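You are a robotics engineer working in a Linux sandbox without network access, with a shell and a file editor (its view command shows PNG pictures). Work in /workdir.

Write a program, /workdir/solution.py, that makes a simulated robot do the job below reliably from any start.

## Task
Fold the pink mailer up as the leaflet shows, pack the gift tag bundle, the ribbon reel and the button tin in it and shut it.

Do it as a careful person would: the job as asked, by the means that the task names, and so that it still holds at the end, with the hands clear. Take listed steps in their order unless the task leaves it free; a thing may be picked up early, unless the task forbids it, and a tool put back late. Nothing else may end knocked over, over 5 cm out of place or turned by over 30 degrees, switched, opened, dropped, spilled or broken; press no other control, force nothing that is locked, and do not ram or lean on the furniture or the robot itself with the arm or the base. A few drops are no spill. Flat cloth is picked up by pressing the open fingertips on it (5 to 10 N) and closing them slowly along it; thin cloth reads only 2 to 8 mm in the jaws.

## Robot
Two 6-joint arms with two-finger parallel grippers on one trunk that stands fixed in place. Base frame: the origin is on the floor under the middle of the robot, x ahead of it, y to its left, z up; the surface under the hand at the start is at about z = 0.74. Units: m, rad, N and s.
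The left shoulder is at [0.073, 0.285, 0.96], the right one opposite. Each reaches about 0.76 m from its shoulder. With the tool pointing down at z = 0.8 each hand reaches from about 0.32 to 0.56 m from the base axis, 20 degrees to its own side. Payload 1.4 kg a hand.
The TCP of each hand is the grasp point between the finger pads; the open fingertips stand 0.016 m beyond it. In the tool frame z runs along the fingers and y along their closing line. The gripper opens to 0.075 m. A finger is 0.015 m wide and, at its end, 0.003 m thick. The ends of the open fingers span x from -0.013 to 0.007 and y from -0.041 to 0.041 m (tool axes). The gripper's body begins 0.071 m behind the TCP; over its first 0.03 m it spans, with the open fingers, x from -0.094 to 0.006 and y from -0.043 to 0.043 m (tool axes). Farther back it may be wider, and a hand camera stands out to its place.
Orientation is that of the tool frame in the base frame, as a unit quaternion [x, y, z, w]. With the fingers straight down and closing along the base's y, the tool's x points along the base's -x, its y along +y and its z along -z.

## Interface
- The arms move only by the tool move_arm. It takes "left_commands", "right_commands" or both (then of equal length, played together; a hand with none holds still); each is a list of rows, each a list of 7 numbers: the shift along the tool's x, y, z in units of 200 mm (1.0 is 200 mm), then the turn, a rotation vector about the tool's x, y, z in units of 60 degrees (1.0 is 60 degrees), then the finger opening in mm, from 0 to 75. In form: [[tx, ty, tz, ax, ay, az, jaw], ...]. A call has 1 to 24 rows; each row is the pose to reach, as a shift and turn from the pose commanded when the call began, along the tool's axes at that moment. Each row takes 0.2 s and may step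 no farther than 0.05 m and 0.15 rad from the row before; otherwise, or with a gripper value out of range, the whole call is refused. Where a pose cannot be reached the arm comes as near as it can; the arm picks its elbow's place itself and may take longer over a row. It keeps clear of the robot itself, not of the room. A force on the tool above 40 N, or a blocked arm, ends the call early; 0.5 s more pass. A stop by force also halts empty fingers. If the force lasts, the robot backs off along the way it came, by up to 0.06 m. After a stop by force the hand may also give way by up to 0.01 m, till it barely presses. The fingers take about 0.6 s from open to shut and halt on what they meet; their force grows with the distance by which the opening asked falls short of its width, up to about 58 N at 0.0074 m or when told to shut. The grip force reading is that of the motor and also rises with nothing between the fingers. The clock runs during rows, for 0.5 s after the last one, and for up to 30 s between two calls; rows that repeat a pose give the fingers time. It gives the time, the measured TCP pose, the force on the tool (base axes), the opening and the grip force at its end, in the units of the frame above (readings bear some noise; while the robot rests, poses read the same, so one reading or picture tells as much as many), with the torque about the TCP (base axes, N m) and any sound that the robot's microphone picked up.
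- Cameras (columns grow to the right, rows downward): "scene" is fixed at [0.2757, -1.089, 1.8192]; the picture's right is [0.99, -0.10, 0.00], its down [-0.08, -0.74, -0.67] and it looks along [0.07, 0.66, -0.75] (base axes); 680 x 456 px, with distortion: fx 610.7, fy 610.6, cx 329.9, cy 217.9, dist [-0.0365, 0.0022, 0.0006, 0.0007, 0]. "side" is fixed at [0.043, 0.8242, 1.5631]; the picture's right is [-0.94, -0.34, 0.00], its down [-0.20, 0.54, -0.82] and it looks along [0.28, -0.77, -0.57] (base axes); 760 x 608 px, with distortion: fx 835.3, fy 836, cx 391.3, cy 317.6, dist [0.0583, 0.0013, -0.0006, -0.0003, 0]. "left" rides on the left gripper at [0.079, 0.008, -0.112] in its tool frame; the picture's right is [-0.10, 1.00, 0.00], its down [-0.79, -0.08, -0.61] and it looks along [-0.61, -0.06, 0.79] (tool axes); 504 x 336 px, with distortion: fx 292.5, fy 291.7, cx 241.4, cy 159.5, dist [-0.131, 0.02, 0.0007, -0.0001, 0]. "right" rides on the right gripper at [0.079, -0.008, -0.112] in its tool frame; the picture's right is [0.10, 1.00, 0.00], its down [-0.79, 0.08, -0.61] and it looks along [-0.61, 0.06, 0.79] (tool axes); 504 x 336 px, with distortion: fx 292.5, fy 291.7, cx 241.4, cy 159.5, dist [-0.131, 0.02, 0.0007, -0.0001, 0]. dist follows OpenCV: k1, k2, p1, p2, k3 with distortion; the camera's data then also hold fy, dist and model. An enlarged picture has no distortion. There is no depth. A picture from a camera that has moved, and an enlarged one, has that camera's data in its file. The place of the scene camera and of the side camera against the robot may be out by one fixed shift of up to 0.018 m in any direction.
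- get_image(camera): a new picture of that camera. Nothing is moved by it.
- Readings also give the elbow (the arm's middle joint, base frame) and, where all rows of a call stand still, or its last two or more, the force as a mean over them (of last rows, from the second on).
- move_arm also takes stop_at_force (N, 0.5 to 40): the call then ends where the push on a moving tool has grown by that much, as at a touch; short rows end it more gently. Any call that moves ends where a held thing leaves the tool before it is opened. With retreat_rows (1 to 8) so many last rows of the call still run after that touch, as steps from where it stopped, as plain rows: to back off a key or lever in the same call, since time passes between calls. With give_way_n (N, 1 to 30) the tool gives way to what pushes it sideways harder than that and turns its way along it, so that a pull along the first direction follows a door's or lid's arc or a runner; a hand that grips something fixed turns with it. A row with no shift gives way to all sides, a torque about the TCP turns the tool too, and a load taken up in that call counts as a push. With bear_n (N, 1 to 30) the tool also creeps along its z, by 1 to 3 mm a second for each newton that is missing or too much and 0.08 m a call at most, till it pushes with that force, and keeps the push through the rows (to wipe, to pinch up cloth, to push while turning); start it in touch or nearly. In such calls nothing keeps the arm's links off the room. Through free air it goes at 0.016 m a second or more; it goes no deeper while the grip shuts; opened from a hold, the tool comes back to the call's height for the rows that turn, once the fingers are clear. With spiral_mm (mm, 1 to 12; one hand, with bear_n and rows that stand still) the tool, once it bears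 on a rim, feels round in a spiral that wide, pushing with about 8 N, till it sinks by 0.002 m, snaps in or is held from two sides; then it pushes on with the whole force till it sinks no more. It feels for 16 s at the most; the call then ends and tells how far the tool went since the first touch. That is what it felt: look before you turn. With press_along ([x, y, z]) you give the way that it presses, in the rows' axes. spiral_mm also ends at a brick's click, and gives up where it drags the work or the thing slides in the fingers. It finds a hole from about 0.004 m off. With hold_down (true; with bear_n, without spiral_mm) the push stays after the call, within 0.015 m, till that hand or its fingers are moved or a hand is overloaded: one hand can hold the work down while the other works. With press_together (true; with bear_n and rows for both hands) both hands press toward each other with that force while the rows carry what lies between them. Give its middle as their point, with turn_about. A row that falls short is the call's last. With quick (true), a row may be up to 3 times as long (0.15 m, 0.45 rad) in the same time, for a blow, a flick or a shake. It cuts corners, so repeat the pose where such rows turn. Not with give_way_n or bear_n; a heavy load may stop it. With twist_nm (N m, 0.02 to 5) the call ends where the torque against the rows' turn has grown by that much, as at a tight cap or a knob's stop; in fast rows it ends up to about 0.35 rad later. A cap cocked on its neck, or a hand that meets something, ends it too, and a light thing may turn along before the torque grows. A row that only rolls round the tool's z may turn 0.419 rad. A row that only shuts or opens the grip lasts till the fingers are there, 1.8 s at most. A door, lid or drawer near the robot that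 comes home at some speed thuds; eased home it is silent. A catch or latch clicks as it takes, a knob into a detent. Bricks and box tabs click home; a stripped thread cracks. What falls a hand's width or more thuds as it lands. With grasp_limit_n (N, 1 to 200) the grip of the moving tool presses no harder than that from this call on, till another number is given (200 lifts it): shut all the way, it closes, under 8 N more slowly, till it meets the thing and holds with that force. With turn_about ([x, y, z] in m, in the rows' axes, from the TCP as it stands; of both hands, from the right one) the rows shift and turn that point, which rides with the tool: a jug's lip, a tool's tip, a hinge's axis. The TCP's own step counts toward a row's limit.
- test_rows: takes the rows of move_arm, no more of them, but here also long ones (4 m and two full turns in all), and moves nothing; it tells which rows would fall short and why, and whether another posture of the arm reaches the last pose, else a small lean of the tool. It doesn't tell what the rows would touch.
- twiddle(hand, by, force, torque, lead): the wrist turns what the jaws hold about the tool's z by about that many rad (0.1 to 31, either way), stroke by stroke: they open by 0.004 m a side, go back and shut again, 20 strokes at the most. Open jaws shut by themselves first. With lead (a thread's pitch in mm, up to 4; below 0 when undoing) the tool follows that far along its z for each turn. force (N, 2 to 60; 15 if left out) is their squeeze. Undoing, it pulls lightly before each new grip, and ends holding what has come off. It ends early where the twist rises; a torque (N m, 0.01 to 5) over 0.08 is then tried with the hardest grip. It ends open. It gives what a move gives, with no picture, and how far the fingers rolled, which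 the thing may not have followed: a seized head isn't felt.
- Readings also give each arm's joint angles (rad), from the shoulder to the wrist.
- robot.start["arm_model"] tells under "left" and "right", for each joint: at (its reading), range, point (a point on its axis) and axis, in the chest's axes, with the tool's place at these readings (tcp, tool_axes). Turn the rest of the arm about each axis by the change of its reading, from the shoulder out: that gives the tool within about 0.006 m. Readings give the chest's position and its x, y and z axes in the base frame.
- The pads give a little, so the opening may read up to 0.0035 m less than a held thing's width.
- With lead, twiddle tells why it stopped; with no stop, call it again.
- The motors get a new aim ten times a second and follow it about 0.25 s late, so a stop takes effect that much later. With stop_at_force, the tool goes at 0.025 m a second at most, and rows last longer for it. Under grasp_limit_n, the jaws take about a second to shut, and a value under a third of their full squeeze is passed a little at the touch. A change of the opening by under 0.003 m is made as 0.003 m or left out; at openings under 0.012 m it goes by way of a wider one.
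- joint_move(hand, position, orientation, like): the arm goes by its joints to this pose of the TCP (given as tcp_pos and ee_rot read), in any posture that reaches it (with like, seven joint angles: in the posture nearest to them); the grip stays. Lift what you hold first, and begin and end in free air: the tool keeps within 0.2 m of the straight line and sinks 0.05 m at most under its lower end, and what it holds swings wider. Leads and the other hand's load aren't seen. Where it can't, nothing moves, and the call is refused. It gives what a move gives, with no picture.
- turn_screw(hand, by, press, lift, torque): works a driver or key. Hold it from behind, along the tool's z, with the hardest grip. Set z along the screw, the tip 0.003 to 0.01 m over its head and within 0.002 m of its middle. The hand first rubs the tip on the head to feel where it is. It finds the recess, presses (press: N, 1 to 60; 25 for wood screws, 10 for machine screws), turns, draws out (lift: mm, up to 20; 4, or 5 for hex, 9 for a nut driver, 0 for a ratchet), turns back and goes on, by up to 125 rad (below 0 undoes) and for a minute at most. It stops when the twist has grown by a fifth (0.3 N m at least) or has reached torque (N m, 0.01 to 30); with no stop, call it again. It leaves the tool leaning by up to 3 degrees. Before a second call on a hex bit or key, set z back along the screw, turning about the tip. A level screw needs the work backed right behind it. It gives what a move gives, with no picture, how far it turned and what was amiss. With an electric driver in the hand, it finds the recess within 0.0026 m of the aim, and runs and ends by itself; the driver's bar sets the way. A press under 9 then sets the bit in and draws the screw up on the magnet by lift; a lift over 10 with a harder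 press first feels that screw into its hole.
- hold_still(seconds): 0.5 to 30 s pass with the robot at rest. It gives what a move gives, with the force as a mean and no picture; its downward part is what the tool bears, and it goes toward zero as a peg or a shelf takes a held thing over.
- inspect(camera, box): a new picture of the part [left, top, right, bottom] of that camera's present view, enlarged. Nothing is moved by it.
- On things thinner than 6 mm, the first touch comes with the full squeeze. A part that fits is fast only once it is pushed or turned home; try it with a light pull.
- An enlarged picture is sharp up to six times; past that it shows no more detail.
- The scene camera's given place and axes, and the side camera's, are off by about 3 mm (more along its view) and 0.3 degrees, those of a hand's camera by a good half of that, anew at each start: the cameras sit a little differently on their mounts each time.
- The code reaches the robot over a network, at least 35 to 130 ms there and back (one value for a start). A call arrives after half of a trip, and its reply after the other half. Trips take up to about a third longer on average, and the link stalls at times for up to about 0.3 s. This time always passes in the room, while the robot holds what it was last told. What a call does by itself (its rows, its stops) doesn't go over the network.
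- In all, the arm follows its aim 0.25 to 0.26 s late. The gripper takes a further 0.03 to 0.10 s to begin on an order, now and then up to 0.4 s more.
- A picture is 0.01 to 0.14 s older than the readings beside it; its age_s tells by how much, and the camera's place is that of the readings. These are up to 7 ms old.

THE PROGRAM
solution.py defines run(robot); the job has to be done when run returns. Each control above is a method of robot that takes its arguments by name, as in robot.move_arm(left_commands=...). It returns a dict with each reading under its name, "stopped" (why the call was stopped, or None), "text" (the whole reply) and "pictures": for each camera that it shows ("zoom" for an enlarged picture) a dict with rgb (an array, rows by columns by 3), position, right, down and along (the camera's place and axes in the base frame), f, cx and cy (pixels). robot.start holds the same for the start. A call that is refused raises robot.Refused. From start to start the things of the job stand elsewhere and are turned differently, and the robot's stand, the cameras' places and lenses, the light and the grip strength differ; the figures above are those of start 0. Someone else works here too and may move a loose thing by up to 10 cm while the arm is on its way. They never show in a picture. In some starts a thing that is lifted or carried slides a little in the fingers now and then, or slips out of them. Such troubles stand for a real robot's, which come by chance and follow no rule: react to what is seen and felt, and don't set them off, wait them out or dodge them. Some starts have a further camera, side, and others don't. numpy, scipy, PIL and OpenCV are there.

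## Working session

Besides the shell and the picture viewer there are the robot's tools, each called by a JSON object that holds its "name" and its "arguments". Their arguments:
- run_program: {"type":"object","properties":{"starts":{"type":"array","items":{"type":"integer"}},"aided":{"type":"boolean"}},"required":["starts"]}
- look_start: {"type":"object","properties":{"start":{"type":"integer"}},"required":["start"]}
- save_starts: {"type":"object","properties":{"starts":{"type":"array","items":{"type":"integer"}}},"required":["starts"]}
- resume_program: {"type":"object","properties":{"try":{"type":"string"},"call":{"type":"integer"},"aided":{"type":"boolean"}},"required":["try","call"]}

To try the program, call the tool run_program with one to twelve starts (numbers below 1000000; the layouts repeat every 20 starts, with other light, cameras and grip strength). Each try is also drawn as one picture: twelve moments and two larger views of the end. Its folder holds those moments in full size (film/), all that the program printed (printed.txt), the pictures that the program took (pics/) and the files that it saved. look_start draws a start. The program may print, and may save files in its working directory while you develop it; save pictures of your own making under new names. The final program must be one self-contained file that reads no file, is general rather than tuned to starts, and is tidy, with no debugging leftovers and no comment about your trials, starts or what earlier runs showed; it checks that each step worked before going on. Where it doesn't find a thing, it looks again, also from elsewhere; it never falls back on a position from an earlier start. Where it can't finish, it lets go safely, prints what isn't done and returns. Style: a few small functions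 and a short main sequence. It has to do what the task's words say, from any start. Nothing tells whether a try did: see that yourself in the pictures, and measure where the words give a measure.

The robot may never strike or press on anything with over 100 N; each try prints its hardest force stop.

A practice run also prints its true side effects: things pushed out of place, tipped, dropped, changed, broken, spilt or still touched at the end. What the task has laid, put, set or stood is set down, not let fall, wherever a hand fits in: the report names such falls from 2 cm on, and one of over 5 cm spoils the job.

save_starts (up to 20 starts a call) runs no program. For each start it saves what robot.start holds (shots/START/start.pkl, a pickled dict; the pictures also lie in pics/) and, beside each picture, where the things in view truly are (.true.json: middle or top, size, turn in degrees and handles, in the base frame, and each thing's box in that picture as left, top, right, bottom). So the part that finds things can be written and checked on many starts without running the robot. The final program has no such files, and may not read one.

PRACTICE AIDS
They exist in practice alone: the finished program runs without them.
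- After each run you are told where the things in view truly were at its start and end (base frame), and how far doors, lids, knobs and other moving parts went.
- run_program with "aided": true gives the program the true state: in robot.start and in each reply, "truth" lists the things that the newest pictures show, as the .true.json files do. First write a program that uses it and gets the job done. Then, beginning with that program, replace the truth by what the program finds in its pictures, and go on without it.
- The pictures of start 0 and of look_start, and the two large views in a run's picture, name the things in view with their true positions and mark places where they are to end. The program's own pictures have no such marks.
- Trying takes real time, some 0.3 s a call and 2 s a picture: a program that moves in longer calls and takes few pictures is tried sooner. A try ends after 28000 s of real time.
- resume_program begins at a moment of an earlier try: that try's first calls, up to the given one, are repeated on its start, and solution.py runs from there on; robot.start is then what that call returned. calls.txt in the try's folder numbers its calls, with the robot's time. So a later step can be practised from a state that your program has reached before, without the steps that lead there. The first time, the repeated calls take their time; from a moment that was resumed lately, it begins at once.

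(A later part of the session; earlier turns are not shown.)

```bash
cd /workdir/dev; sed -n 330,640p job.py
```

```text
        self.release(arm, -arm.goal[:3, 2])
        self.angles.update({'front': 90, 'back': 87, 'back earL': -10, 'back earR': -20})
        self.stand_by(arm)
        self.look(back=10, front=8, **{'back earL': 10, 'back earR': 10})

    def fold_walls(self):
        def past(hinge, angle):
            return lambda: self.angles[hinge] > angle
        self.until(past('front', 9), self.flip_front, 'the front wall does not come off the table', {'front': 20}, 6)
        self.until(past('back', 15), self.raise_base, 'the back crease does not give', {'back': 38, 'base': 38})
        self.until(past('front', 65), self.fold_front, 'the front wall does not stay up', {'front': 88, 'back': 30, 'base': 0})
        self.until(past('back', 65), self.fold_back, 'the back wall does not stay up', {'back': 87, 'back earL': -10})


class Tray(Walls):
    """The ears and the double side walls."""

    # The inner fingertip's v and z, the tool's lean inward and ahead, the opening, and the push inward and down.
    LIFT = np.array([(180, 30, 45, 14, 0, 0.5, -1), (164, 55, 43, 16, 10, 0.8, -0.8)])
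    OVER = np.array([(140, 72, 40, 20, 35, 1.2, -0.4), (116, 76, 38, 22, 44, 1.6, -0.2), (98, 77, 36, 25, 50, 2.2, 0), (86, 77, 35, 28, 55, 3.5, 0.8),
                     (76, 72, 34, 30, 55, 3.2, 2.8), (68, 62, 33, 30, 55, 1.5, 3.5), (58, 47, 28, 30, 52, 0, 2.8), (55, 30, 12, 30, 46, 0, 2.5)])
    AGAIN = np.array([(150, 62, 40, 20, 35, 0, 0), (115, 74, 37, 24, 42, 0, 0), (85, 74, 35, 28, 44, 1, 0), (61, 72, 33, 30, 42, 2, 0.5),
                      (58, 49, 28, 30, 44, 1.5, 2.5), (55, 30, 12, 30, 43, 1, 2.5)])
    TUCK = np.array([(55, 13, -3, 30, 41, 0, 2), (64, 10, -3, 30, 32, 0, 0), (75, 10, 1, 30, 20, 0, -0.5), (84.7, 11, 4, 30, 10, 0, -0.5)])

    def fold_ear(self, arm, wall, top=162):
        def behind(angle, out=0, up=0):
            p, way = self.spot(arm, ear, (62 if wall == 'back' else -62, 123 + out, -4), **{ear: angle})
            return self.at(arm, p + up * Z, -62, np.interp(angle, (0, 90, 155), (np.interp(self.foot, (0.56, 0.62), (-2, -14)), 18, 35) if wall == 'back' else (30, 12, -10)), 31), way
        rig, ear = self.rig, wall + ' ear' + arm.tag
        rest = self.angles[ear]
        self.follow()
        rig.move({arm: self.at(arm, (-25, 190, 95), -62, 12, 31)}, jaw={arm: 0}, free=True)
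        rig.move({arm: [behind(rest - 18, *more)[0] for more in ((45, 45), (20, 15), (0, 0))]}, step=0.02)
        angles = (*np.arange(rest, top, 9), top)
        path, ways = zip(*[behind(a) for a in angles])
        self.stroke(arm, path, [w * np.interp(a - rest, (0, 20, 150), (0, 0.3, 0.7)) for a, w in zip(angles, ways)], step=0.006)
        self.follow()
        arm.goal = behind(top)[0]
        rig.settle([arm], 0.002)
        rig.robot.hold_still(seconds=3)
        self.stroke(arm, [behind(a)[0] for a in (135, 115, 95, 78)] + [behind(60, 25, 25)[0]], step=0.012)
        self.angles[ear] = 88

    def fold_ears(self):
        def fold():
            self.hold(other)
            for wall in ('front', 'back'):
                if self.angles[wall + ' ear' + arm.tag] < 65:
                    self.fold_ear(arm, wall)
            self.rig.move({arm: self.at(arm, (-20, 195, 110), -40, 10, 31)}, free=True)
            self.stand_by(arm)
            self.look(back=12, **dict.fromkeys(ears, 25))
        for arm, other in (self.rig.arms, self.rig.arms[::-1]):
            ears = ['front ear' + arm.tag, 'back ear' + arm.tag]
            self.until(lambda: min(self.angles[e] for e in ears) >= 65, fold, 'an ear does not stay in', dict.fromkeys(ears, 88))

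    def right_back(self, arm):
        """Pushes the back wall upright by the lid's wing."""
        def behind(back, out=0):
            return self.at(arm, self.spot(arm, 'lid', (135, 100 + out, -5), back=back)[0], 0, np.interp(back, (50, 100), (0, 8)), 58)
        rest = self.angles['back']
        self.rig.move({arm: [behind(95, 85), behind(rest - 10, 55), behind(rest - 10)]}, jaw={arm: 0}, step=0.02)
        self.rig.move({arm: [behind(a) for a in np.linspace(rest, 97, 4)]}, step=0.01, wait=5)
        self.rig.move({arm: [behind(72), behind(72, 60), behind(100, 85)]}, step=0.02)
        self.angles['back'] = 86
        self.stand_by(arm)
        self.look(back=10)

    def roll(self, arm, keys):
        path = [self.at(arm, (np.interp(z, (13, 40), (-7, -14)), v, z), 0, ahead, inward, -width / 2) for v, z, inward, ahead, width, _, _ in keys]
        self.stroke(arm, path, [self.B[:3, :3] @ [0, -arm.sign * k[5], -k[6]] for k in keys], step=0.007, jaw={arm: [k[4] for k in keys]})

    def lock_tab(self, arm):
        """Squeezes a rolled wall's two halves together and rubs the inner one down into its slot. False if the fingers meet no such wall."""
        rig = self.rig
        self.roll(arm, self.TUCK)
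        rig.move({arm: arm.goal}, jaw={arm: 0}, wait=2)
        width = arm.width
        if 5 < width < 12:
            rig.move({arm: self.at(arm, (-7, 89.7, 9), 0, 30)}, wait=4, grasp_limit_n=6)
            rig.move({arm: arm.goal}, push={arm: -11 * Z}, wait=5)
            rig.move({arm: arm.goal})
        rig.move({arm: arm.goal}, jaw={arm: 24}, wait=1, grasp_limit_n=200)
        return width > 5

    def get_under(self, arm):
        """Slips a fingertip under a flat side wall while the other hand tips the mailer up."""
        def tip(v, z, u=-28):
            return self.at(arm, (u, v, z), 0, 12, 45)
        rig, other = self.rig, self.holder
        level = pose((other.tip() - other.goal)[:3, 3] * [1, 1, 0]) @ other.goal
        tipped = [self.B @ about(0.2 * other.sign * Y, rot(X, -a * other.sign)) @ inv(self.B) @ level for a in (1.7, 3.4, 5)]
        rig.move({other: tipped, arm: [tip(240, 70), tip(232, 25)]}, jaw={arm: 0}, step=0.02)
        self.follow()
        rig.move({arm: [tip(222, 8), tip(188, 8)]}, step=0.008)
        rig.move({other: tipped[1::-1] + [level], arm: tip(184, 14, -15)}, push={other: -3 * Z}, step=0.008)
        self.follow()

    def fold_side(self, arm):
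        """Rolls a side wall up and over the ears and presses its tab home."""
        rig, clicks, hinges = self.rig, self.rig.clicks, [name + arm.tag for name in ('outer', 'top', 'inner')]
        if self.angles['back'] < 87 and 'outerR' in self.free:
            self.right_back(arm)
        if self.angles[hinges[0]] < 25:
            self.get_under(arm)
            self.roll(arm, [*self.LIFT, *self.OVER])
        else:
            rig.move({arm: self.at(arm, (-14, 185, 105), 0, 20, 40)}, jaw={arm: 35}, free=True)
            self.roll(arm, self.AGAIN)
        for _ in range(3):
            if rig.clicks > clicks or not self.lock_tab(arm):
                break
        rig.move({arm: [lifted(arm.goal, z) for z in (0.05, 0.085)]}, step=0.02)
        self.angles.update(dict.fromkeys(hinges, 90 if rig.clicks > clicks else 55), back=90)
        self.angles.update({name + arm.tag: 90 for name in ('front ear', 'back ear')})
        if rig.clicks > clicks:
            self.seat_tab(arm)
        self.stand_by(arm)
        self.look(back=4, **dict(zip(hinges, (15, 10, 10))))

    def seat_tab(self, arm):
        def over(z):
            return self.at(arm, (0, 85.5, z), 80, 14, 22)
        rig = self.rig
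        self.follow()
        rig.move({arm: [over(95), over(72)]}, jaw={arm: 0}, free=True)
        rig.settle([arm])
        rig.move({arm: over(59)}, step=0.005)
        rig.move({arm: over(57)}, push={arm: -12 * Z}, wait=3)
        rig.move({arm: [over(z) for z in (57, 70, 110)]}, step=0.02)

    def fold_sides(self):
        def fold():
            self.hold(other)
            self.fold_side(arm)
        for arm, other in (self.rig.arms[::-1], self.rig.arms):
            clicks, parts = self.rig.clicks, [name + arm.tag for name in ('outer', 'top', 'inner', 'front ear', 'back ear')]
            self.until(lambda: self.rig.clicks > clicks and self.angles[parts[0]] > 75, fold,
                       'the %s side wall does not lock' % arm.side, dict.fromkeys(parts[:3], 75))
            self.angles.update(dict.fromkeys(parts, 90))
            self.free = [name for name in self.free if name not in parts]


class Lid(Tray):
    """The wings, the tuck flap and the lid."""

    def start_wing(self, arm, top=104):
        def pose_at(angle):
            return self.grip(arm, wing, (160, 106), -130, 1, **{wing: angle})

        def grip():
            T = pose_at(self.angles[wing])
            return T, T, -T[:3, 2], 26
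        wing = 'wing' + arm.tag
        self.pinch(arm, grip, {wing: 20, 'lid': 6})
        self.rig.move({arm: [pose_at(a) for a in np.linspace(self.angles[wing], top, 9)[1:]]}, wait=4)
        self.rig.move({arm: [pose_at(a) for a in (80, 0.55 * top)]})
        self.release(arm, -arm.goal[:3, 2])
        self.angles[wing] = 0.55 * top

    def fold_wing(self, arm, top=170):
        def behind(angle, out=0):
            p, way = self.spot(arm, wing, (153, 114 + out, -3.5), **{wing: angle, 'lid': self.angles['lid'] + np.interp(angle, (100, 150), (0, -5))})
            return self.at(arm, p, 70, np.interp(angle, (0, 90, 160), (-6, 20, 35)), 50), way
        rig, wing = self.rig, 'wing' + arm.tag
        if self.angles[wing] < 40:
            self.start_wing(arm)
        rest = self.angles[wing]
        self.follow()
        rig.move({arm: [behind(a, out)[0] for a, out in ((rest - 15, 55), (rest - 25, 25), (rest - 22, 0))]}, jaw={arm: 0}, step=0.02)
        angles = (*np.arange(rest, top, 9), top)
        path, ways = zip(*[behind(a) for a in angles])
        self.stroke(arm, path, [w * np.interp(a, (rest, 110, top), (0.5, 3, 4.5)) for a, w in zip(angles, ways)], step=0.006)
        rig.robot.hold_still(seconds=2)
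        self.stroke(arm, [behind(a)[0] for a in (135, 115, 95, 78)] + [behind(50, 35)[0]], step=0.012)
        self.angles[wing] = 96
        self.stand_by(arm)
        self.look(lid=4, **{wing: 10})

    def fold_wings(self):
        def fold():
            self.hold(other, 0.02)
            self.fold_wing(arm)
        for arm, other in (self.rig.arms, self.rig.arms[::-1]):
            wing = 'wing' + arm.tag
            self.until(lambda: self.angles[wing] > 87, fold, 'a wing does not stay in', {wing: 96})

    def start_flap(self, arm):
        def pose_at(lid, flap):
            return self.grip(arm, 'flap', (226, 40), -142, 1, lid=lid, flap=flap)

        def grip():
            T = pose_at(self.angles['lid'], self.angles['flap'])
            return T, T, unit(Z - T[:3, 2]), 26
        self.hold(self.other(arm), 0.02)
        self.rig.move({arm: self.at(arm, (10, 160, 200), 70, 10, 45)}, free=True)
        self.pinch(arm, grip, {'lid': 8, 'flap': 20})
        self.stroke(arm, [pose_at(-18 * s, 96 * s) for s in np.linspace(0, 1, 9)[1:]], [self.B[:3, 0] * f for f in np.linspace(1, 3, 8)], wait=10)
        self.stroke(arm, [pose_at(-9, 75), pose_at(0, 55)])
        self.release(arm, -arm.goal[:3, 2])
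        self.angles.update(lid=0, flap=50)

    def astride(self, arm, lid, flap, lean=0, r=36, lift=1, behind=0):
        """The pose and opening with one finger behind the lid and the other's tip on the flap's outside."""
        F = frames({**self.angles, 'lid': lid, 'flap': flap})
        R = F['lid'][:3, :3] @ rot(Y, lean)
        tip = app(F['flap'], np.array([204 + r, 25 * arm.sign, -lift]) / 1000)
        width = (app(inv(F['lid']), tip)[2] + behind / 1000) / R[:, 2].dot(F['lid'][:3, 2])
        return self.B @ pose(tip - R[:, 2] * width / 2, R @ rot(Y, 90) @ turned(arm, 90, 0, 30)), 1000 * width

    def fold_flap(self, arm):
        """Rolls the tuck flap in and keeps it so between the fingers."""
        self.follow()
        rest, lid = self.angles['flap'] + 4, self.angles['lid'] - 2
        T, width = self.astride(arm, lid, rest, 0, 39, 12, 6)
        self.rig.move({arm: [T @ pose([0, 0, -0.045]), T]}, jaw={arm: width + 4}, step=0.02)
        angles = np.linspace(rest, 132, 9)
        path, widths = zip(*[self.astride(arm, lid + np.interp(a, (rest, rest + 10, 90), (0, 5, 6)), a, 0, np.interp(a, (90, 120), (39, 36)),
                                          np.interp(a, (60, 110), (4, 1)), np.interp(a, (90, 120), (6, 1))) for a in angles])
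        self.stroke(arm, path, [-Z * np.interp(a, (rest, 95, 132), (1, 4, 3)) for a in angles], step=0.006, jaw={arm: widths})
        self.stroke(arm, [self.round_lid(arm, lid + 6)], [-2 * Z], step=0.005, jaw={arm: 31})
        self.stroke(arm, [arm.goal])
        self.angles.update(lid=lid + 6, flap=143)

    def round_lid(self, arm, lid, off=0):
        """The pose that has the lid and its rolled flap deep between the fingers."""
        place = np.array([161, 25 * arm.sign, 15.5 + off]) / 1000
        return self.B @ frames({**self.angles, 'lid': lid})['lid'] @ pose(place, rot(Y, 90) @ turned(arm, 90, 0, 30))

    def start_lid(self, arm):
        """Swings the lid well down between the fingers, so that its crease gives, and lets it come back."""
        rig = self.rig
        self.hold(self.other(arm), 0.02)
        self.fold_flap(arm)
        self.let_go()
        path = [self.round_lid(arm, a) for a in np.linspace(self.angles['lid'], 64, 8)[1:]]
        rig.move({arm: path}, push={arm: [self.wrench(T, -Z, (-51, 25 * arm.sign, 0)) for T in path]}, step=0.01, wait=12)
        rig.move({arm: [self.round_lid(arm, a) for a in (54, 44, 34)]}, step=0.01)
        rig.move({arm: self.round_lid(arm, 34, 13)}, jaw={arm: [66]}, step=0.003, wait=1)
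        rig.move({arm: arm.goal @ pose([0, 0, -0.065])}, step=0.015)
        self.stand_by(arm)
        self.angles.update(lid=30, flap=82)
        self.look(lid=12, flap=12)

    def lower_lid(self, arm):
        """Takes the corner of lid and flap between the fingertips, squeezes the flap in on the way down, lets it go behind the front wall and presses the lid home."""
        def descend(*keys):
            path, widths = zip(*[self.astride(arm, lid, flap, lid - ahead, 35, 0) for lid, flap, ahead, _ in keys])
            rig.move({arm: [T @ pose([0, 0, -0.003]) for T in path]}, jaw={arm: widths}, push={arm: [-k[3] * Z for k in keys]}, step=0.004)

        def on_lid(lid, ahead, width):
            tip = self.spot(arm, 'lid', (174, 25, -1), lid=lid)[0]
            return self.at(arm, tip - rot(-Y, ahead) @ X * width / 2, 90, ahead, 30)
        rig, lid, flap = self.rig, self.angles['lid'], self.angles['flap']
        T, width = self.astride(arm, lid, flap, lid + 3, 35, 0, 3)
        rig.move({arm: [lifted(T, 0.045), lifted(T, 0.018)]}, jaw={arm: width}, free=True)
        rig.settle([arm], 0.002, 2)
        descend((lid, flap, -3, 0), (lid + 3, 92, -3, 1.8))
        descend((lid + 5, 105, -1, 2.8), (lid + 6, 118, 4, 2.8), (lid + 7, 130, 10, 2))
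        descend((max(lid + 8, 50), 130, 22, 1.8), (max(lid + 9, 56), 130, 27, 2))
        descend((max(lid + 10, 62), 130, 31, 2.2), (max(lid + 11, 68), 130, 35, 2.5))
        keys = np.array([(70, 22, 31, 2.8), (72, 10, 32, 3), (76, -2, 36, 3.5)])
        rig.move({arm: [on_lid(*k[:3]) for k in keys]}, jaw={arm: keys[:, 2]}, push={arm: [-k[3] * Z for k in keys]}, step=0.004)
        keys = np.array([(84, -2, 42, 4.5), (92, -2, 42, 5)])
        rig.move({arm: [on_lid(*k[:3]) for k in keys]}, jaw={arm: keys[:, 2]}, push={arm: [-k[3] * Z for k in keys]}, step=0.004)
        rig.move({arm: arm.goal}, push={arm: -14 * Z}, wait=4)
        rig.move({arm: [lifted(arm.goal, z) for z in (0, 0.015, 0.1)]}, step=0.015)

    def press_lid(self, arm):
        def over(z):
            return self.at(arm, (-32, 0, z), 90, 8, 20)
        self.rig.move({arm: [over(150), over(110)]}, jaw={arm: 0}, free=True)
        self.rig.move({arm: over(56)}, push={arm: -4 * Z}, step=0.008)
        self.rig.move({arm: over(56)}, push={arm: -16 * Z}, wait=5)
        self.rig.move({arm: [over(z) for z in (56, 70, 130)]}, step=0.02)

    def see_lid(self):
        """Measures the lid's angle by its outline, from low on both sides."""
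        arms = self.rig.arms
        self.stand_by(*arms)
        self.angles.update(lid=75, flap=84)
        self.seen.update(lid=10, flap=84)
        self.look(lid=25, flap=10)
        self.rig.move({a: self.at(a, (-5, 190, 70), 90, 0, 45) for a in arms}, jaw={a: 75 for a in arms}, free=True)
        self.angles['lid'] = self.seen['lid'] = lid_angle([self.eyes.hand(a) for a in arms], self.B, self.angles)
        self.stand_by(*arms)
        if self.angles['lid'] < 62:
            self.look(lid=4, flap=10)

    def shut(self):
        def close():
            try:
                if self.angles['lid'] < 18:
                    self.start_lid(arm)
                elif self.angles['lid'] < 62:
                    self.lower_lid(arm)
                else:
                    self.press_lid(arm)
            except Halted:
                self.recover()
            self.see_lid()
        arm = self.right
        self.until(lambda: self.angles['flap'] > 40, lambda: self.start_flap(arm), 'the tuck flap does not bend', {'flap': 50})
        self.until(lambda: self.angles['lid'] > 18, lambda: self.start_lid(arm), 'the lid does not bend', {'lid': 30, 'flap': 82})
        self.until(lambda: self.angles['lid'] > 85, close, 'the lid does not stay shut', tries=5)
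```

```bash
cd /workdir; cat /tmp/cov.py; for d in runs/099_*; do echo $d; grep "thing sight tag\|covered" $d/log.txt | tail -5 | cut -c1-130; done
```

```text
import sys,glob,pickle,re
sys.path.insert(0,'/workdir/dev')
exec(''.join(open('/workdir/dev/%s.py'%n).read() for n in 'core box vis items cal job main'.split()))
ims=[]
for f in sorted(glob.glob('/workdir/runs/09[458]_start*/cover*.pkl')):
    d=pickle.load(open(f,'rb'));cam=d['cam'];cam['rgb']=cv2.imdecode(cam['jpg'],1);B=d['B']
    n=int(f[-8:-4]);line=[l for l in open(f.rsplit('/',1)[0]+'/log.txt') if l.startswith('%4d covered'%n)][0]
    if int(line.split()[2])<4000: continue
    P = np.stack(np.meshgrid(np.arange(-55, 55, 1), np.arange(-100, 101, 1), 19), -1)[:, :, 0] / 1000
    im=np.nan_to_num(sample(cam['rgb'].astype(np.float32), project(cam, app(B, P)))).astype(np.uint8)[::-1].copy()
    for v in(75,-75): im[100-v,::3]=255
    cv2.putText(im,f[16:17]+f[23:26],(2,12),0,.4,(255,255,0));ims.append(im)
ims=ims[-36:];ims+=[0*ims[0]]*(-len(ims)%12)
cv2.imwrite('/tmp/a.png',np.vstack([np.hstack(ims[i:i+12]) for i in range(0,len(ims),12)])[...,::-1])
runs/099_start211
  28 thing sight tag 0.93 (523.0 264.0 -171.0) (522.0 272.0 -171) z8
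 314 thing sight tag 0.85 (480.0 338.0 -171.0) (475.0 340.0 -170) z8
 338 covered 2108 tag(-14 -0 11) reel(347 -266 8) tin(113 -318 8)
 369 covered 4420 tag(-14 -1 11) reel(-6 45 11) tin(111 -326 8)
 395 covered 6176 tag(-14 -0 11) reel(-6 46 11) tin(-5 -43 11)
runs/099_start212
 343 thing sight tag 0.85 (367.0 303.0 -12.0) (373.0 300.0 -13) z8
 363 covered 2544 tag(-12 -3 11) reel(301 -126 8) tin(145 -309 8)
 397 covered 4852 tag(-11 -4 11) reel(-6 45 11) tin(146 -314 8)
 424 covered 6768 tag(-11 1 11) reel(-6 45 11) tin(-3 -42 11)
runs/099_start213
 336 thing sight tag 0.86 (513.0 307.0 60.0) (508.0 306.0 60) z8
 357 covered 2708 tag(0 1 11) reel(175 -282 8) tin(239 -234 8)
 389 covered 4776 tag(2 1 11) reel(-5 44 11) tin(242 -240 8)
 418 covered 6784 tag(2 1 11) reel(-5 45 11) tin(-3 -45 11)
runs/099_start214
  28 thing sight tag 0.89 (510.0 205.0 -51.0) (508.0 200.0 -51) z8
 318 thing sight tag 0.90 (472.0 339.0 -51.0) (476.0 328.0 -51) z8
 340 covered 2740 tag(1 2 11) reel(281 -341 8) tin(144 -352 8)
 371 covered 4864 tag(3 -3 11) reel(-5 41 11) tin(152 -354 8)
 398 covered 6840 tag(4 5 11) reel(-4 47 11) tin(-2 -38 11)
runs/099_start215
 360 thing sight tag 0.88 (426.0 315.0 99.0) (433.0 305.0 99) z8
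 380 covered 2728 tag(5 -3 11) reel(158 -289 8) tin(246 -234 8)
 408 covered 4800 tag(6 -4 11) reel(-4 45 11) tin(242 -241 8)
 434 covered 6736 tag(7 -1 11) reel(-4 46 11) tin(-4 -43 11)
runs/099_start216
 369 thing sight tag 0.88 (475.0 344.0 -66.0) (471.0 334.0 -64) z8
 371 thing sight tag 0.87 (474.0 346.0 -66.0) (471.0 334.0 -64) z8
 395 covered 2772 tag(10 -1 11) reel(279 -332 8) tin(359 -193 8)
 430 covered 4892 tag(11 -0 11) reel(-5 43 11) tin(359 -201 8)
 462 covered 6736 tag(9 2 11) reel(-7 45 11) tin(-6 -41 11)
runs/099_start217
  43 thing sight tag 0.92 (549.0 223.0 72.0) (547.0 225.0 72) z8
 383 thing sight tag 0.89 (476.0 333.0 72.0) (475.0 335.0 72) z8
 408 covered 2704 tag(2 -1 11) reel(154 -266 8) tin(364 -117 8)
 442 covered 4844 tag(3 -3 11) reel(-6 40 11) tin(368 -124 8)
 490 covered 6796 tag(3 -0 11) reel(-5 43 11) tin(-3 -42 11)
runs/099_start218
 331 thing sight tag 0.88 (368.0 333.0 141.0) (364.0 324.0 139) z8
 354 covered 2772 tag(-1 -1 11) reel(181 -278 8) tin(119 -360 8)
 385 covered 5068 tag(1 1 11) reel(-6 48 11) tin(114 -360 8)
 408 covered 5096 tag(1 1 11) reel(-6 48 11) tin(88 -269 8)
 435 covered 7164 tag(0 1 11) reel(-6 48 11) tin(-3 -44 11)
runs/099_start219
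  24 thing sight tag 0.91 (478.0 293.0 165.0) (468.0 291.0 164) z8
 362 thing sight tag 0.84 (478.0 332.0 162.0) (472.0 327.0 164) z8
 383 covered 2408 tag(-4 -2 11) reel(117 -330 8) tin(277 -202 8)
 414 covered 4492 tag(-2 -2 11) reel(-5 44 11) tin(279 -213 8)
 440 covered 6288 tag(-2 -2 11) reel(-5 44 11) tin(-2 -44 11)
runs/099_start228
 314 thing sight tag 0.86 (624.0 283.0 -9.0) (630.0 293.0 -6) z8
 328 thing sight tag 0.87 (602.0 379.0 0.0) (607.0 375.0 1) z8
 348 covered 2668 tag(-2 -1 11) reel(250 -216 8) tin(165 -287 8)
 376 covered 4772 tag(-2 -1 11) reel(-6 46 11) tin(168 -287 8)
 403 covered 6728 tag(-2 2 11) reel(-6 46 11) tin(-3 -43 11)
runs/099_start229
 356 thing sight tag 0.91 (571.0 428.0 -75.0) (577.0 423.0 -75) z8
 367 thing sight tag 0.89 (476.0 260.0 -78.0) (481.0 254.0 -76) z8
 386 covered 2724 tag(1 -2 11) reel(142 -307 8) tin(218 -253 8)
 414 covered 4920 tag(2 -13 11) reel(-7 30 11) tin(228 -264 8)
 441 covered 6888 tag(3 -0 11) reel(-6 43 11) tin(-2 -42 11)
runs/099_start230
  37 thing sight tag 0.91 (475.0 218.0 -108.0) (481.0 214.0 -106) z8
 383 thing sight tag 0.87 (483.0 328.0 -105.0) (488.0 327.0 -106) z8
 403 covered 2748 tag(2 1 11) reel(291 -185 8) tin(240 -224 8)
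 435 covered 4932 tag(4 -0 11) reel(-6 43 11) tin(248 -228 8)
 464 covered 6864 tag(4 1 11) reel(-5 44 11) tin(-5 -42 11)
```

```bash
cd /workdir; sed -n 99,120p runs/099_start211/log.txt; echo; grep -n -A16 "thing sight tag" runs/099_start212/log.txt | tail -17; echo; grep -A16 "thing sight tag" runs/099_start216/log.txt | tail -16; for f in runs/09[3-9]_*/log.txt runs/08[4-9]*/log.txt; do grep covered $f | head -1 | grep -o "tag([^)]*)" ; done | tr '\n' ' '
```

```text
 292 CK ck4_292 pack the things t=463
 299 look hold/look (422.0 2.6 -40.1) err(-0.2 -0.0 0.2) back=89/89
 306 look park/look (422.5 2.0 -40.1) err(0.6 -0.1 0.3)
 307 CK ck4_307 stow t=479
 312 thing find tag 0.92 (475.0 337.0 -171.0) (475.0 340.0 -170) z8
 312 thing find reel 0.91 (519.0 -428.0 0.0) (521.0 -421.0 140) z8
 312 thing find tin 0.94 (306.0 -315.0 0.0) (308.0 -310.0 10) z8
 314 thing sight tag 0.85 (480.0 338.0 -171.0) (475.0 340.0 -170) z8
 321 ~put_in:1598 L (-12 -3 77) e(-2 -3 -3) F(-5 1 2) w35.7
 322 ~put_in:1598 L (-13 0 78) e(-3 0 -2) F(-1 1 -5) w35.7
 323 ~put_in:1598 L (-10 1 80) e(-0 1 -0) F(-0 1 -3) w35.7
 324 ~put_in:1598 L (-2 1 29) e(2 1 2) F(-2 -0 4) w35.7
 325 ~put_in:1598 L (-5 -0 27) e(-1 -0 0) F(-2 -0 2) w35.7
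 326 ~put_in:1600 L (-1 -0 15) e(1 -0 4) F(-4 0 4) w35.7
 327 ~put_in:1600 L (1 -0 15) e(3 -0 4) F(-4 1 6) w35.7
 328 ~put_in:1600 L (0 -0 15) e(2 -0 3) F(-5 -1 6) w35.7
 329 ~put_in:1605 L (1 -0 16) e(1 -0 1) F(-2 -0 -1) w35.7
 330 ~put_in:1605 L (1 -1 16) e(1 -1 1) F(-1 -0 -0) w42.8
 331 ~put_in:1606 L (-31 204 80) e(-1 -1 -0) F(-8 -5 0) w42.8
 336 look stow/look (425.6 0.4 -40.2) err(-0.2 1.0 0.1)
 338 covered 2108 tag(-14 -0 11) reel(347 -266 8) tin(113 -318 8)
 339 CK ck4_339 stow t=524

105: 343 thing sight tag 0.85 (367.0 303.0 -12.0) (373.0 300.0 -13) z8
106- 348 ~put_in:1598 L (-9 -4 76) e(1 -4 -4) F(0 1 -1) w35.5
107- 349 ~put_in:1598 L (-10 -2 76) e(0 -2 -4) F(6 1 -2) w35.5
108- 350 ~put_in:1598 L (-12 1 78) e(-2 1 -2) F(9 -0 -1) w35.5
109- 351 ~put_in:1598 L (-3 -1 28) e(1 -1 1) F(-3 -1 2) w35.5
110- 352 ~put_in:1598 L (-4 0 27) e(0 0 0) F(-3 -1 3) w35.5
111- 353 ~put_in:1600 L (-2 -1 12) e(-0 -1 1) F(-5 -0 3) w35.5
112- 354 ~put_in:1605 L (-2 -1 13) e(0 -1 1) F(-0 1 0) w35.5
113- 355 ~put_in:1605 L (-2 -1 13) e(0 -1 1) F(-4 -1 -0) w42.6
114- 356 ~put_in:1606 L (-31 204 82) e(-1 -1 2) F(-8 -6 1) w42.6
115- 361 look stow/look (456.7 -2.3 -40.6) err(-0.5 0.9 -0.2) tL=90/84
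116- 363 covered 2544 tag(-12 -3 11) reel(301 -126 8) tin(145 -309 8)
117- 364 CK ck4_364 stow t=565
118- 369 thing find reel 0.91 (599.0 -296.0 0.0) (617.0 -293.0 -128) z8
119- 369 thing find tin 0.93 (368.0 -333.0 0.0) (380.0 -333.0 -16) z8
120- 371 thing sight reel 0.88 (607.0 -294.0 0.0) (617.0 -293.0 -128) z8
121- 378 ~put_in:1598 R (-11 44 81) e(-1 4 1) F(-1 -11 -1) w49.0

 378 ~put_in:1598 L (-13 -2 77) e(-3 -2 -3) F(-8 1 0) w36.0
 379 ~put_in:1598 L (-5 1 83) e(5 1 3) F(-8 0 0) w36.0
 380 ~put_in:1598 L (-12 -1 79) e(-2 -1 -1) F(2 -0 2) w36.0
 381 ~put_in:1598 L (-2 -1 28) e(2 -1 1) F(-2 1 3) w36.0
 382 ~put_in:1598 L (-6 1 27) e(-2 1 -0) F(-3 1 1) w36.0
 383 ~put_in:1600 L (-0 -0 8) e(2 -0 2) F(-2 0 4) w36.0
 384 ~put_in:1600 L (0 -0 8) e(2 -0 2) F(0 -0 5) w36.0
 385 ~put_in:1600 L (-0 0 8) e(2 0 1) F(-2 -1 5) w36.0
 386 ~put_in:1605 L (0 -0 9) e(1 -1 1) F(-0 -0 0) w36.0
 387 ~put_in:1605 L (1 -1 9) e(1 -1 1) F(-2 -0 0) w42.9
 388 ~put_in:1606 L (-31 205 81) e(-1 -0 1) F(-8 -6 -0) w42.9
 393 look stow/look (423.9 0.8 -39.7) err(0.2 -0.9 -0.1) tR=90/83 iR=90/96
 395 covered 2772 tag(10 -1 11) reel(279 -332 8) tin(359 -193 8)
 396 CK ck4_396 stow t=594
 401 thing find reel 0.92 (425.0 -433.0 0.0) (420.0 -431.0 16) z8
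 401 thing find tin 0.91 (576.0 -376.0 0.0) (571.0 -375.0 -22) z8
tag(-2 -2 11) tag(6 -1 11) tag(2 -1 11) tag(-7 -4 11) tag(-0 -3 11) tag(-5 -3 11) tag(-6 -0 11) tag(-5 -0 11) tag(0 1 11) tag(4 -3 11) tag(4 -2 11) tag(-1 -2 11) tag(-5 -0 11) tag(6 -1 11) tag(3 -0 11) tag(-2 -1 11) tag(0 1 11) tag(-7 -1 11) tag(-4 0 11) tag(-4 -0 11) tag(4 -0 11) tag(6 -2 11) tag(-26 136 8) tag(1 1 11) tag(3 -0 11) tag(-2 -1 11) tag(-3 0 11) tag(-28 154 8) tag(0 -4 11) tag(-6 2 11) tag(-138 241 8) tag(-22 81 64) tag(-12 66 11) tag(2 1 11) tag(-14 -0 11) tag(-12 -3 11) tag(0 1 11) tag(1 2 11) tag(5 -3 11) tag(10 -1 11) tag(2 -1 11) tag(-1 -1 11) tag(-4 -2 11) tag(-2 -1 11) tag(1 -2 11) tag(2 1 11) tag(7 -2 11) tag(-4 -3 11) tag(-3 -3 11) tag(-3 1 11) tag(-4 -1 11) tag(-3 -3 11) tag(2 -2 11) tag(5 -4 11) tag(6 0 11) tag(2 -1 11) tag(-5 -0 11) tag(-8 1 11) tag(-4 -2 11) tag(-7 -3 11) tag(2 -1 11) tag(1 -0 11) tag(-13 -2 11) tag(0 0 11) 
```

```bash
cd /workdir; cat dev/cal.py; cat dev/box.py; ls runs/099_start211 | head -80
```

```text
def easy(arm, p, yaw=0, lean=0):
    """The fingertip at p, leaning away from the shoulder by lean degrees, or more where the reach asks for it."""
    out = np.r_[(p - arm.points[0])[:2], 0]
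    lean = np.clip((np.linalg.norm(out) + 0.5 * (p[2] - TABLE) - 0.44) / 0.0042, lean, 55)
    return pose(p, rot(np.cross(out, Z), lean) @ rot(Z, yaw) @ DOWN)


class Eyes:
    """The cameras, and what their pictures of the flat blank tell about the arms' true joint angles."""

    FAR = (0.025, 0.016, 0.01, 0.006, 0.004, 0.002, 0.002)
    ROUGH = (0.012, 0.006)

    def __init__(self, rig):
        self.rig = rig
        self.fixed = {k: prepared(c, np.eye(4), None) for k, c in rig.robot.start['pictures'].items() if k not in SIDES}
        self.shift = {k: np.eye(4) for k in self.fixed}
        self.doubt = dict.fromkeys(self.fixed, self.ROUGH)
        self.views, self.places = [], []

    def hand(self, arm, doubt=(0.002, 0.008)):
        cam = self.rig.robot.get_image(camera=arm.side)['pictures'][arm.side]
        return prepared(cam, arm.true(arm.q) @ arm.mount @ inv(arm.read), doubt)

    def zooms(self, B, angles):
        """Enlarged pictures of the mailer from the fixed cameras."""
        P = np.concatenate([app(B @ T, RIMS[name][0]) for name, T in frames(angles).items()])
        cams = {}
        for name, cam in self.fixed.items():
            u = project(carried(cam, self.shift[name]), P)
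            box = np.array([u.min(0) - 20, u.max(0) + 20]).clip(0, cam['red'].shape[::-1])
            if np.ptp(box, axis=0).min() > 50:
                cam = self.rig.robot.inspect(camera=name, box=[int(x) for x in box.ravel()])['pictures']['zoom']
                cams[name] = prepared(cam, self.shift[name], self.doubt[name])
        return cams

    def around(self):
        whole = [prepared(self.rig.robot.get_image(camera=k)['pictures'][k], T, self.doubt[k]) for k, T in self.shift.items()]
        return whole + [self.hand(a) for a in self.rig.arms]

    def close(self, B, angles):
        return [*self.zooms(B, angles).values()] + [self.hand(a) for a in self.rig.arms]

    def measure(self, B, angles, before, loose):
        """The mailer's place and folds. The search starts from what is expected, then from folds partway
        back to those before, then from wherever the mailer has got to."""
        def attempt(B, s):
            guess = {h: a + s * (before[h] - a) * (h in unsure) for h, a in angles.items()}
            if all(gap(B, P)[0] > 0.003 or max(abs(guess[h] - g[h]) for h in g) > 5 for P, g in tried):
                tried.append((B, guess))
                place, now, _, _, share = fit_mailer(cams, B, guess, loose, reaches=self.FAR[1:])
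                counts = np.array([tally(share, h) for h in ('base', *unsure)])
                surprise = max((abs(now[h] - angles[h]) / loose[h] for h in unsure), default=0)
                fits.append((np.dot(counts[0], [1.4, -0.4]) - 10 * surprise, min((counts[:, 0] + 5) / (counts[:, 1] + 5)), place, now))
        cams, tried, fits, unsure = self.close(B, angles), [], [], [h for h in loose if loose[h] > 5]
        for moved in (False, True):
            for s in (0, 0.25, 0.5, 0.75, 1, -0.25):
                attempt(B, s)
            _, share, place, now = max(fits, key=lambda f: f[0])
            if share > 0.45 or moved:
                return place, now
            B = find_mailer(self.around(), now, B)
            cams, tried, fits = self.close(B, now), [], []
            attempt(place, 0)

    def against_blank(self, cam, B, keep_turn=False):
        """The correction of a camera that makes its picture show the flat blank at B, and how sure it is; or None."""
        found = find_mailer([cam], {}, B)
        for guess, tilt in ((B, 0), (pose(found[:3, 3], B[:3, :3]) if keep_turn else found, 0), (B, -4), (B, 4)):
            T = about(cam['position'], rot(cam['right'], tilt))
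            _, _, (shift,), info, share = fit_mailer([carried(cam, T)], guess, {}, {}, (1e-6, 1e-6), self.FAR)
            good, every = tally(share)
            if good > 50 and good > 0.55 * every:
                turn = np.kron(np.eye(2), guess[:3, :3])
                return B @ inv(guess) @ shift @ T, turn.T @ np.linalg.inv(info)[3:, 3:] @ turn
        return None

    def sight(self, arm):
        """Notes where the hand's camera truly is against the flat blank."""
        cam, B = self.hand(arm, (0.015, 0.06)), self.places[-1]
        seen = self.against_blank(cam, B)
        if seen:
            shift, doubt = inv(B) @ seen[0], seen[1] + np.diag(np.repeat([0.0007, 0.003], 3) ** 2)
            self.views.append((arm, arm.q, len(self.places) - 1, shift @ arm.true(arm.q) @ arm.mount,
                               app(shift, cam['position']), np.linalg.inv(np.linalg.cholesky(doubt))))

    def calibrate(self):
        """Finds the joints' offsets, the cameras' seats and the blank's places that best explain all sights; gives each sight's misfit."""
        arms, start = self.rig.arms, list(self.places)
        sigma = np.r_[np.tile(np.r_[0.01, 0.012, 0.012, 0.05, 0.04, 0.03, 0.012, 0.012, 0.008, [0.0016] * 3, [0.003] * 3], 2),
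                      np.tile([0.03, 0.03, 0.1], len(start))]

        def misfit(x):
            x = x * sigma
            for arm, part in zip(arms, x[:30].reshape(2, 15)):
                arm.offset, arm.seat, arm.mount = part[:6], part[6:9], nudge(part[9:], np.array([0.079, 0, -0.112]))
            self.places = [nudge(np.r_[d[:2], 0, 0, 0, d[2]], B[:3, 3]) @ B for d, B in zip(x[30:].reshape(-1, 3), start)]
            out = [x / sigma]
            for arm, q, k, T, pivot, weight in self.views:
                D = inv(self.places[k]) @ arm.true(q) @ arm.mount @ inv(T)
                out.append(weight @ np.r_[app(D, pivot) - pivot, logm(D)])
            return np.concatenate(out)
        rest = misfit(least_squares(misfit, np.zeros(len(sigma)), loss='soft_l1', f_scale=2).x)
        for arm in arms:
            arm.goal = arm.tip()
        return np.sqrt((rest[len(sigma):].reshape(-1, 6) ** 2).mean(1))

    def survey(self, B, views):
        """Looks at the flat blank from several sides with both hands, sets all cameras right by it and gives its place."""
        self.places.append(B)
        for p, yaw, lean, inward in views:
            centre = np.r_[max(B[0, 3], 0.36), B[1:3, 3]]
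            poses = {a: easy(a, centre + np.multiply(p, [1, a.sign, 1]) / 1000, yaw * a.sign, lean) for a in self.rig.arms}
            self.rig.move({a: about(T[:3, 3], rot(X, -inward * a.sign)) @ T for a, T in poses.items()}, free=True)
            old = len(self.views)
            for a in self.rig.arms:
                self.sight(a)
            if self.calibrate()[old:].max(initial=0) > 5:
                self.places.append(self.places[-1])
                self.views[old:] = [(*v[:2], len(self.places) - 1, *v[3:]) for v in self.views[old:]]
                if self.calibrate()[old:].max() > 5:
                    del self.views[old:], self.places[-1]
                    self.calibrate()
            B = self.places[-1]
        return B

    def align(self, B, names):
        """Sets these fixed cameras right by the flat blank at B; gives those that don't show enough of it."""
        self.doubt.update(dict.fromkeys(names, self.ROUGH))
        for name, cam in self.zooms(B, {}).items():
            seen = name in names and self.against_blank(cam, B, keep_turn=True)
            if seen:
                self.shift[name], self.doubt[name] = seen[0] @ self.shift[name], (0.001, 0.001)
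        return [name for name in names if self.doubt[name] == self.ROUGH]


def mirrored(half):
    return half + [(u, -v) for u, v in half[::-1]]


CARD = 0.003
PANELS = {
    'base': (None, (51.3, 0), (-1, 0), mirrored([(-51.3, 93.2), (51.3, 93.2)])),
    'front': ('base', (-51.3, 0), (-1, 0), mirrored([(-94.2, 0), (-95.6, 5.3), (-99.4, 9.1), (-104.7, 10.5), (-104.7, 91), (-51.3, 91)])[:-1]),
    'back': ('base', (51.3, 0), (1, 0), mirrored([(51.3, 91), (104.7, 91)])),
    'lid': ('back', (104.7, 0), (1, 0), mirrored([(104.7, 83), (205, 83)])),
    'flap': ('lid', (204, 0), (1, 0), mirrored([(204, 78), (230, 78), (241, 75), (249, 67), (252, 56)]))}
for tag, s in (('L', 1), ('R', -1)):
    ear = [(102.2, 90), (100.5, 112.7), (86, 138), (57.3, 138), (54.3, 134.3), (54.3, 90)]
    for name, parent, hinge, outline in (
            ('front ear', 'front', 90, [(-u, v) for u, v in ear]),
            ('back ear', 'back', 90, ear),
            ('outer', 'base', 93.2, [(-53.2, 93.2), (-53.2, 146.3), (53.2, 146.3), (53.2, 93.2)]),
            ('top', 'outer' + tag, 146.3, [(-49, 146.3), (-49, 153.3), (49, 153.3), (49, 146.3)]),
            ('inner', 'top' + tag, 153.3, [(-49, 153.3), (-46, 204.7), (46, 204.7), (49, 153.3)]),
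            ('wing', 'lid', 82, [(108.7, 82), (111, 94.3), (119, 105), (133.8, 116.5), (150, 125.8), (183.5, 125.8), (198, 82)])):
        PANELS[name + tag] = (parent, (0, s * hinge), (0, s), [(u, s * v) for u, v in outline])


def frames(angles):
    """Where each panel lies in the mailer's frame for these hinge angles (degrees); the base's own is its tilt off the table."""
    F = {}
    for name, (parent, hinge, out, _) in PANELS.items():
        F[name] = F.get(parent, np.eye(4)) @ about(np.r_[hinge, 1.5] / 1000, rot(np.cross([*out, 0], Z), angles.get(name, 0)))
    return F
calls.txt
ck1_112.json
ck1_112.pkl
ck1_126.json
ck1_126.pkl
ck1_77.json
ck1_77.pkl
ck1_95.json
ck1_95.pkl
ck2_144.json
ck2_144.pkl
ck3_217.json
ck3_217.pkl
ck3_268.json
ck3_268.pkl
ck4_292.json
ck4_292.pkl
ck4_307.json
ck4_307.pkl
ck4_339.json
ck4_339.pkl
ck4_370.json
ck4_370.pkl
ck5_397.json
ck5_397.pkl
ck5_412.json
ck5_412.pkl
ck5_447.json
ck5_447.pkl
ck6_463.json
ck6_463.pkl
ck6_472.json
ck6_472.pkl
ck6_489.json
ck6_489.pkl
ck6_515.json
ck6_515.pkl
ck6_541.json
ck6_541.pkl
ck6_590.json
ck6_590.pkl
cover0338.pkl
cover0369.pkl
cover0395.pkl
film
film.png
log.txt
look0045.pkl
look0055.pkl
look0082.pkl
look0095.pkl
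look0112.pkl
look0126.pkl
look0144.pkl
look0148.pkl
look0159.pkl
look0178.pkl
look0185.pkl
look0196.pkl
look0217.pkl
look0225.pkl
look0250.pkl
look0257.pkl
look0268.pkl
look0292.pkl
look0299.pkl
look0306.pkl
look0336.pkl
look0367.pkl
look0393.pkl
look0401.pkl
look0412.pkl
look0429.pkl
look0436.pkl
look0447.pkl
look0463.pkl
look0489.pkl
look0505.pkl
look0513.pkl
look0531.pkl
```

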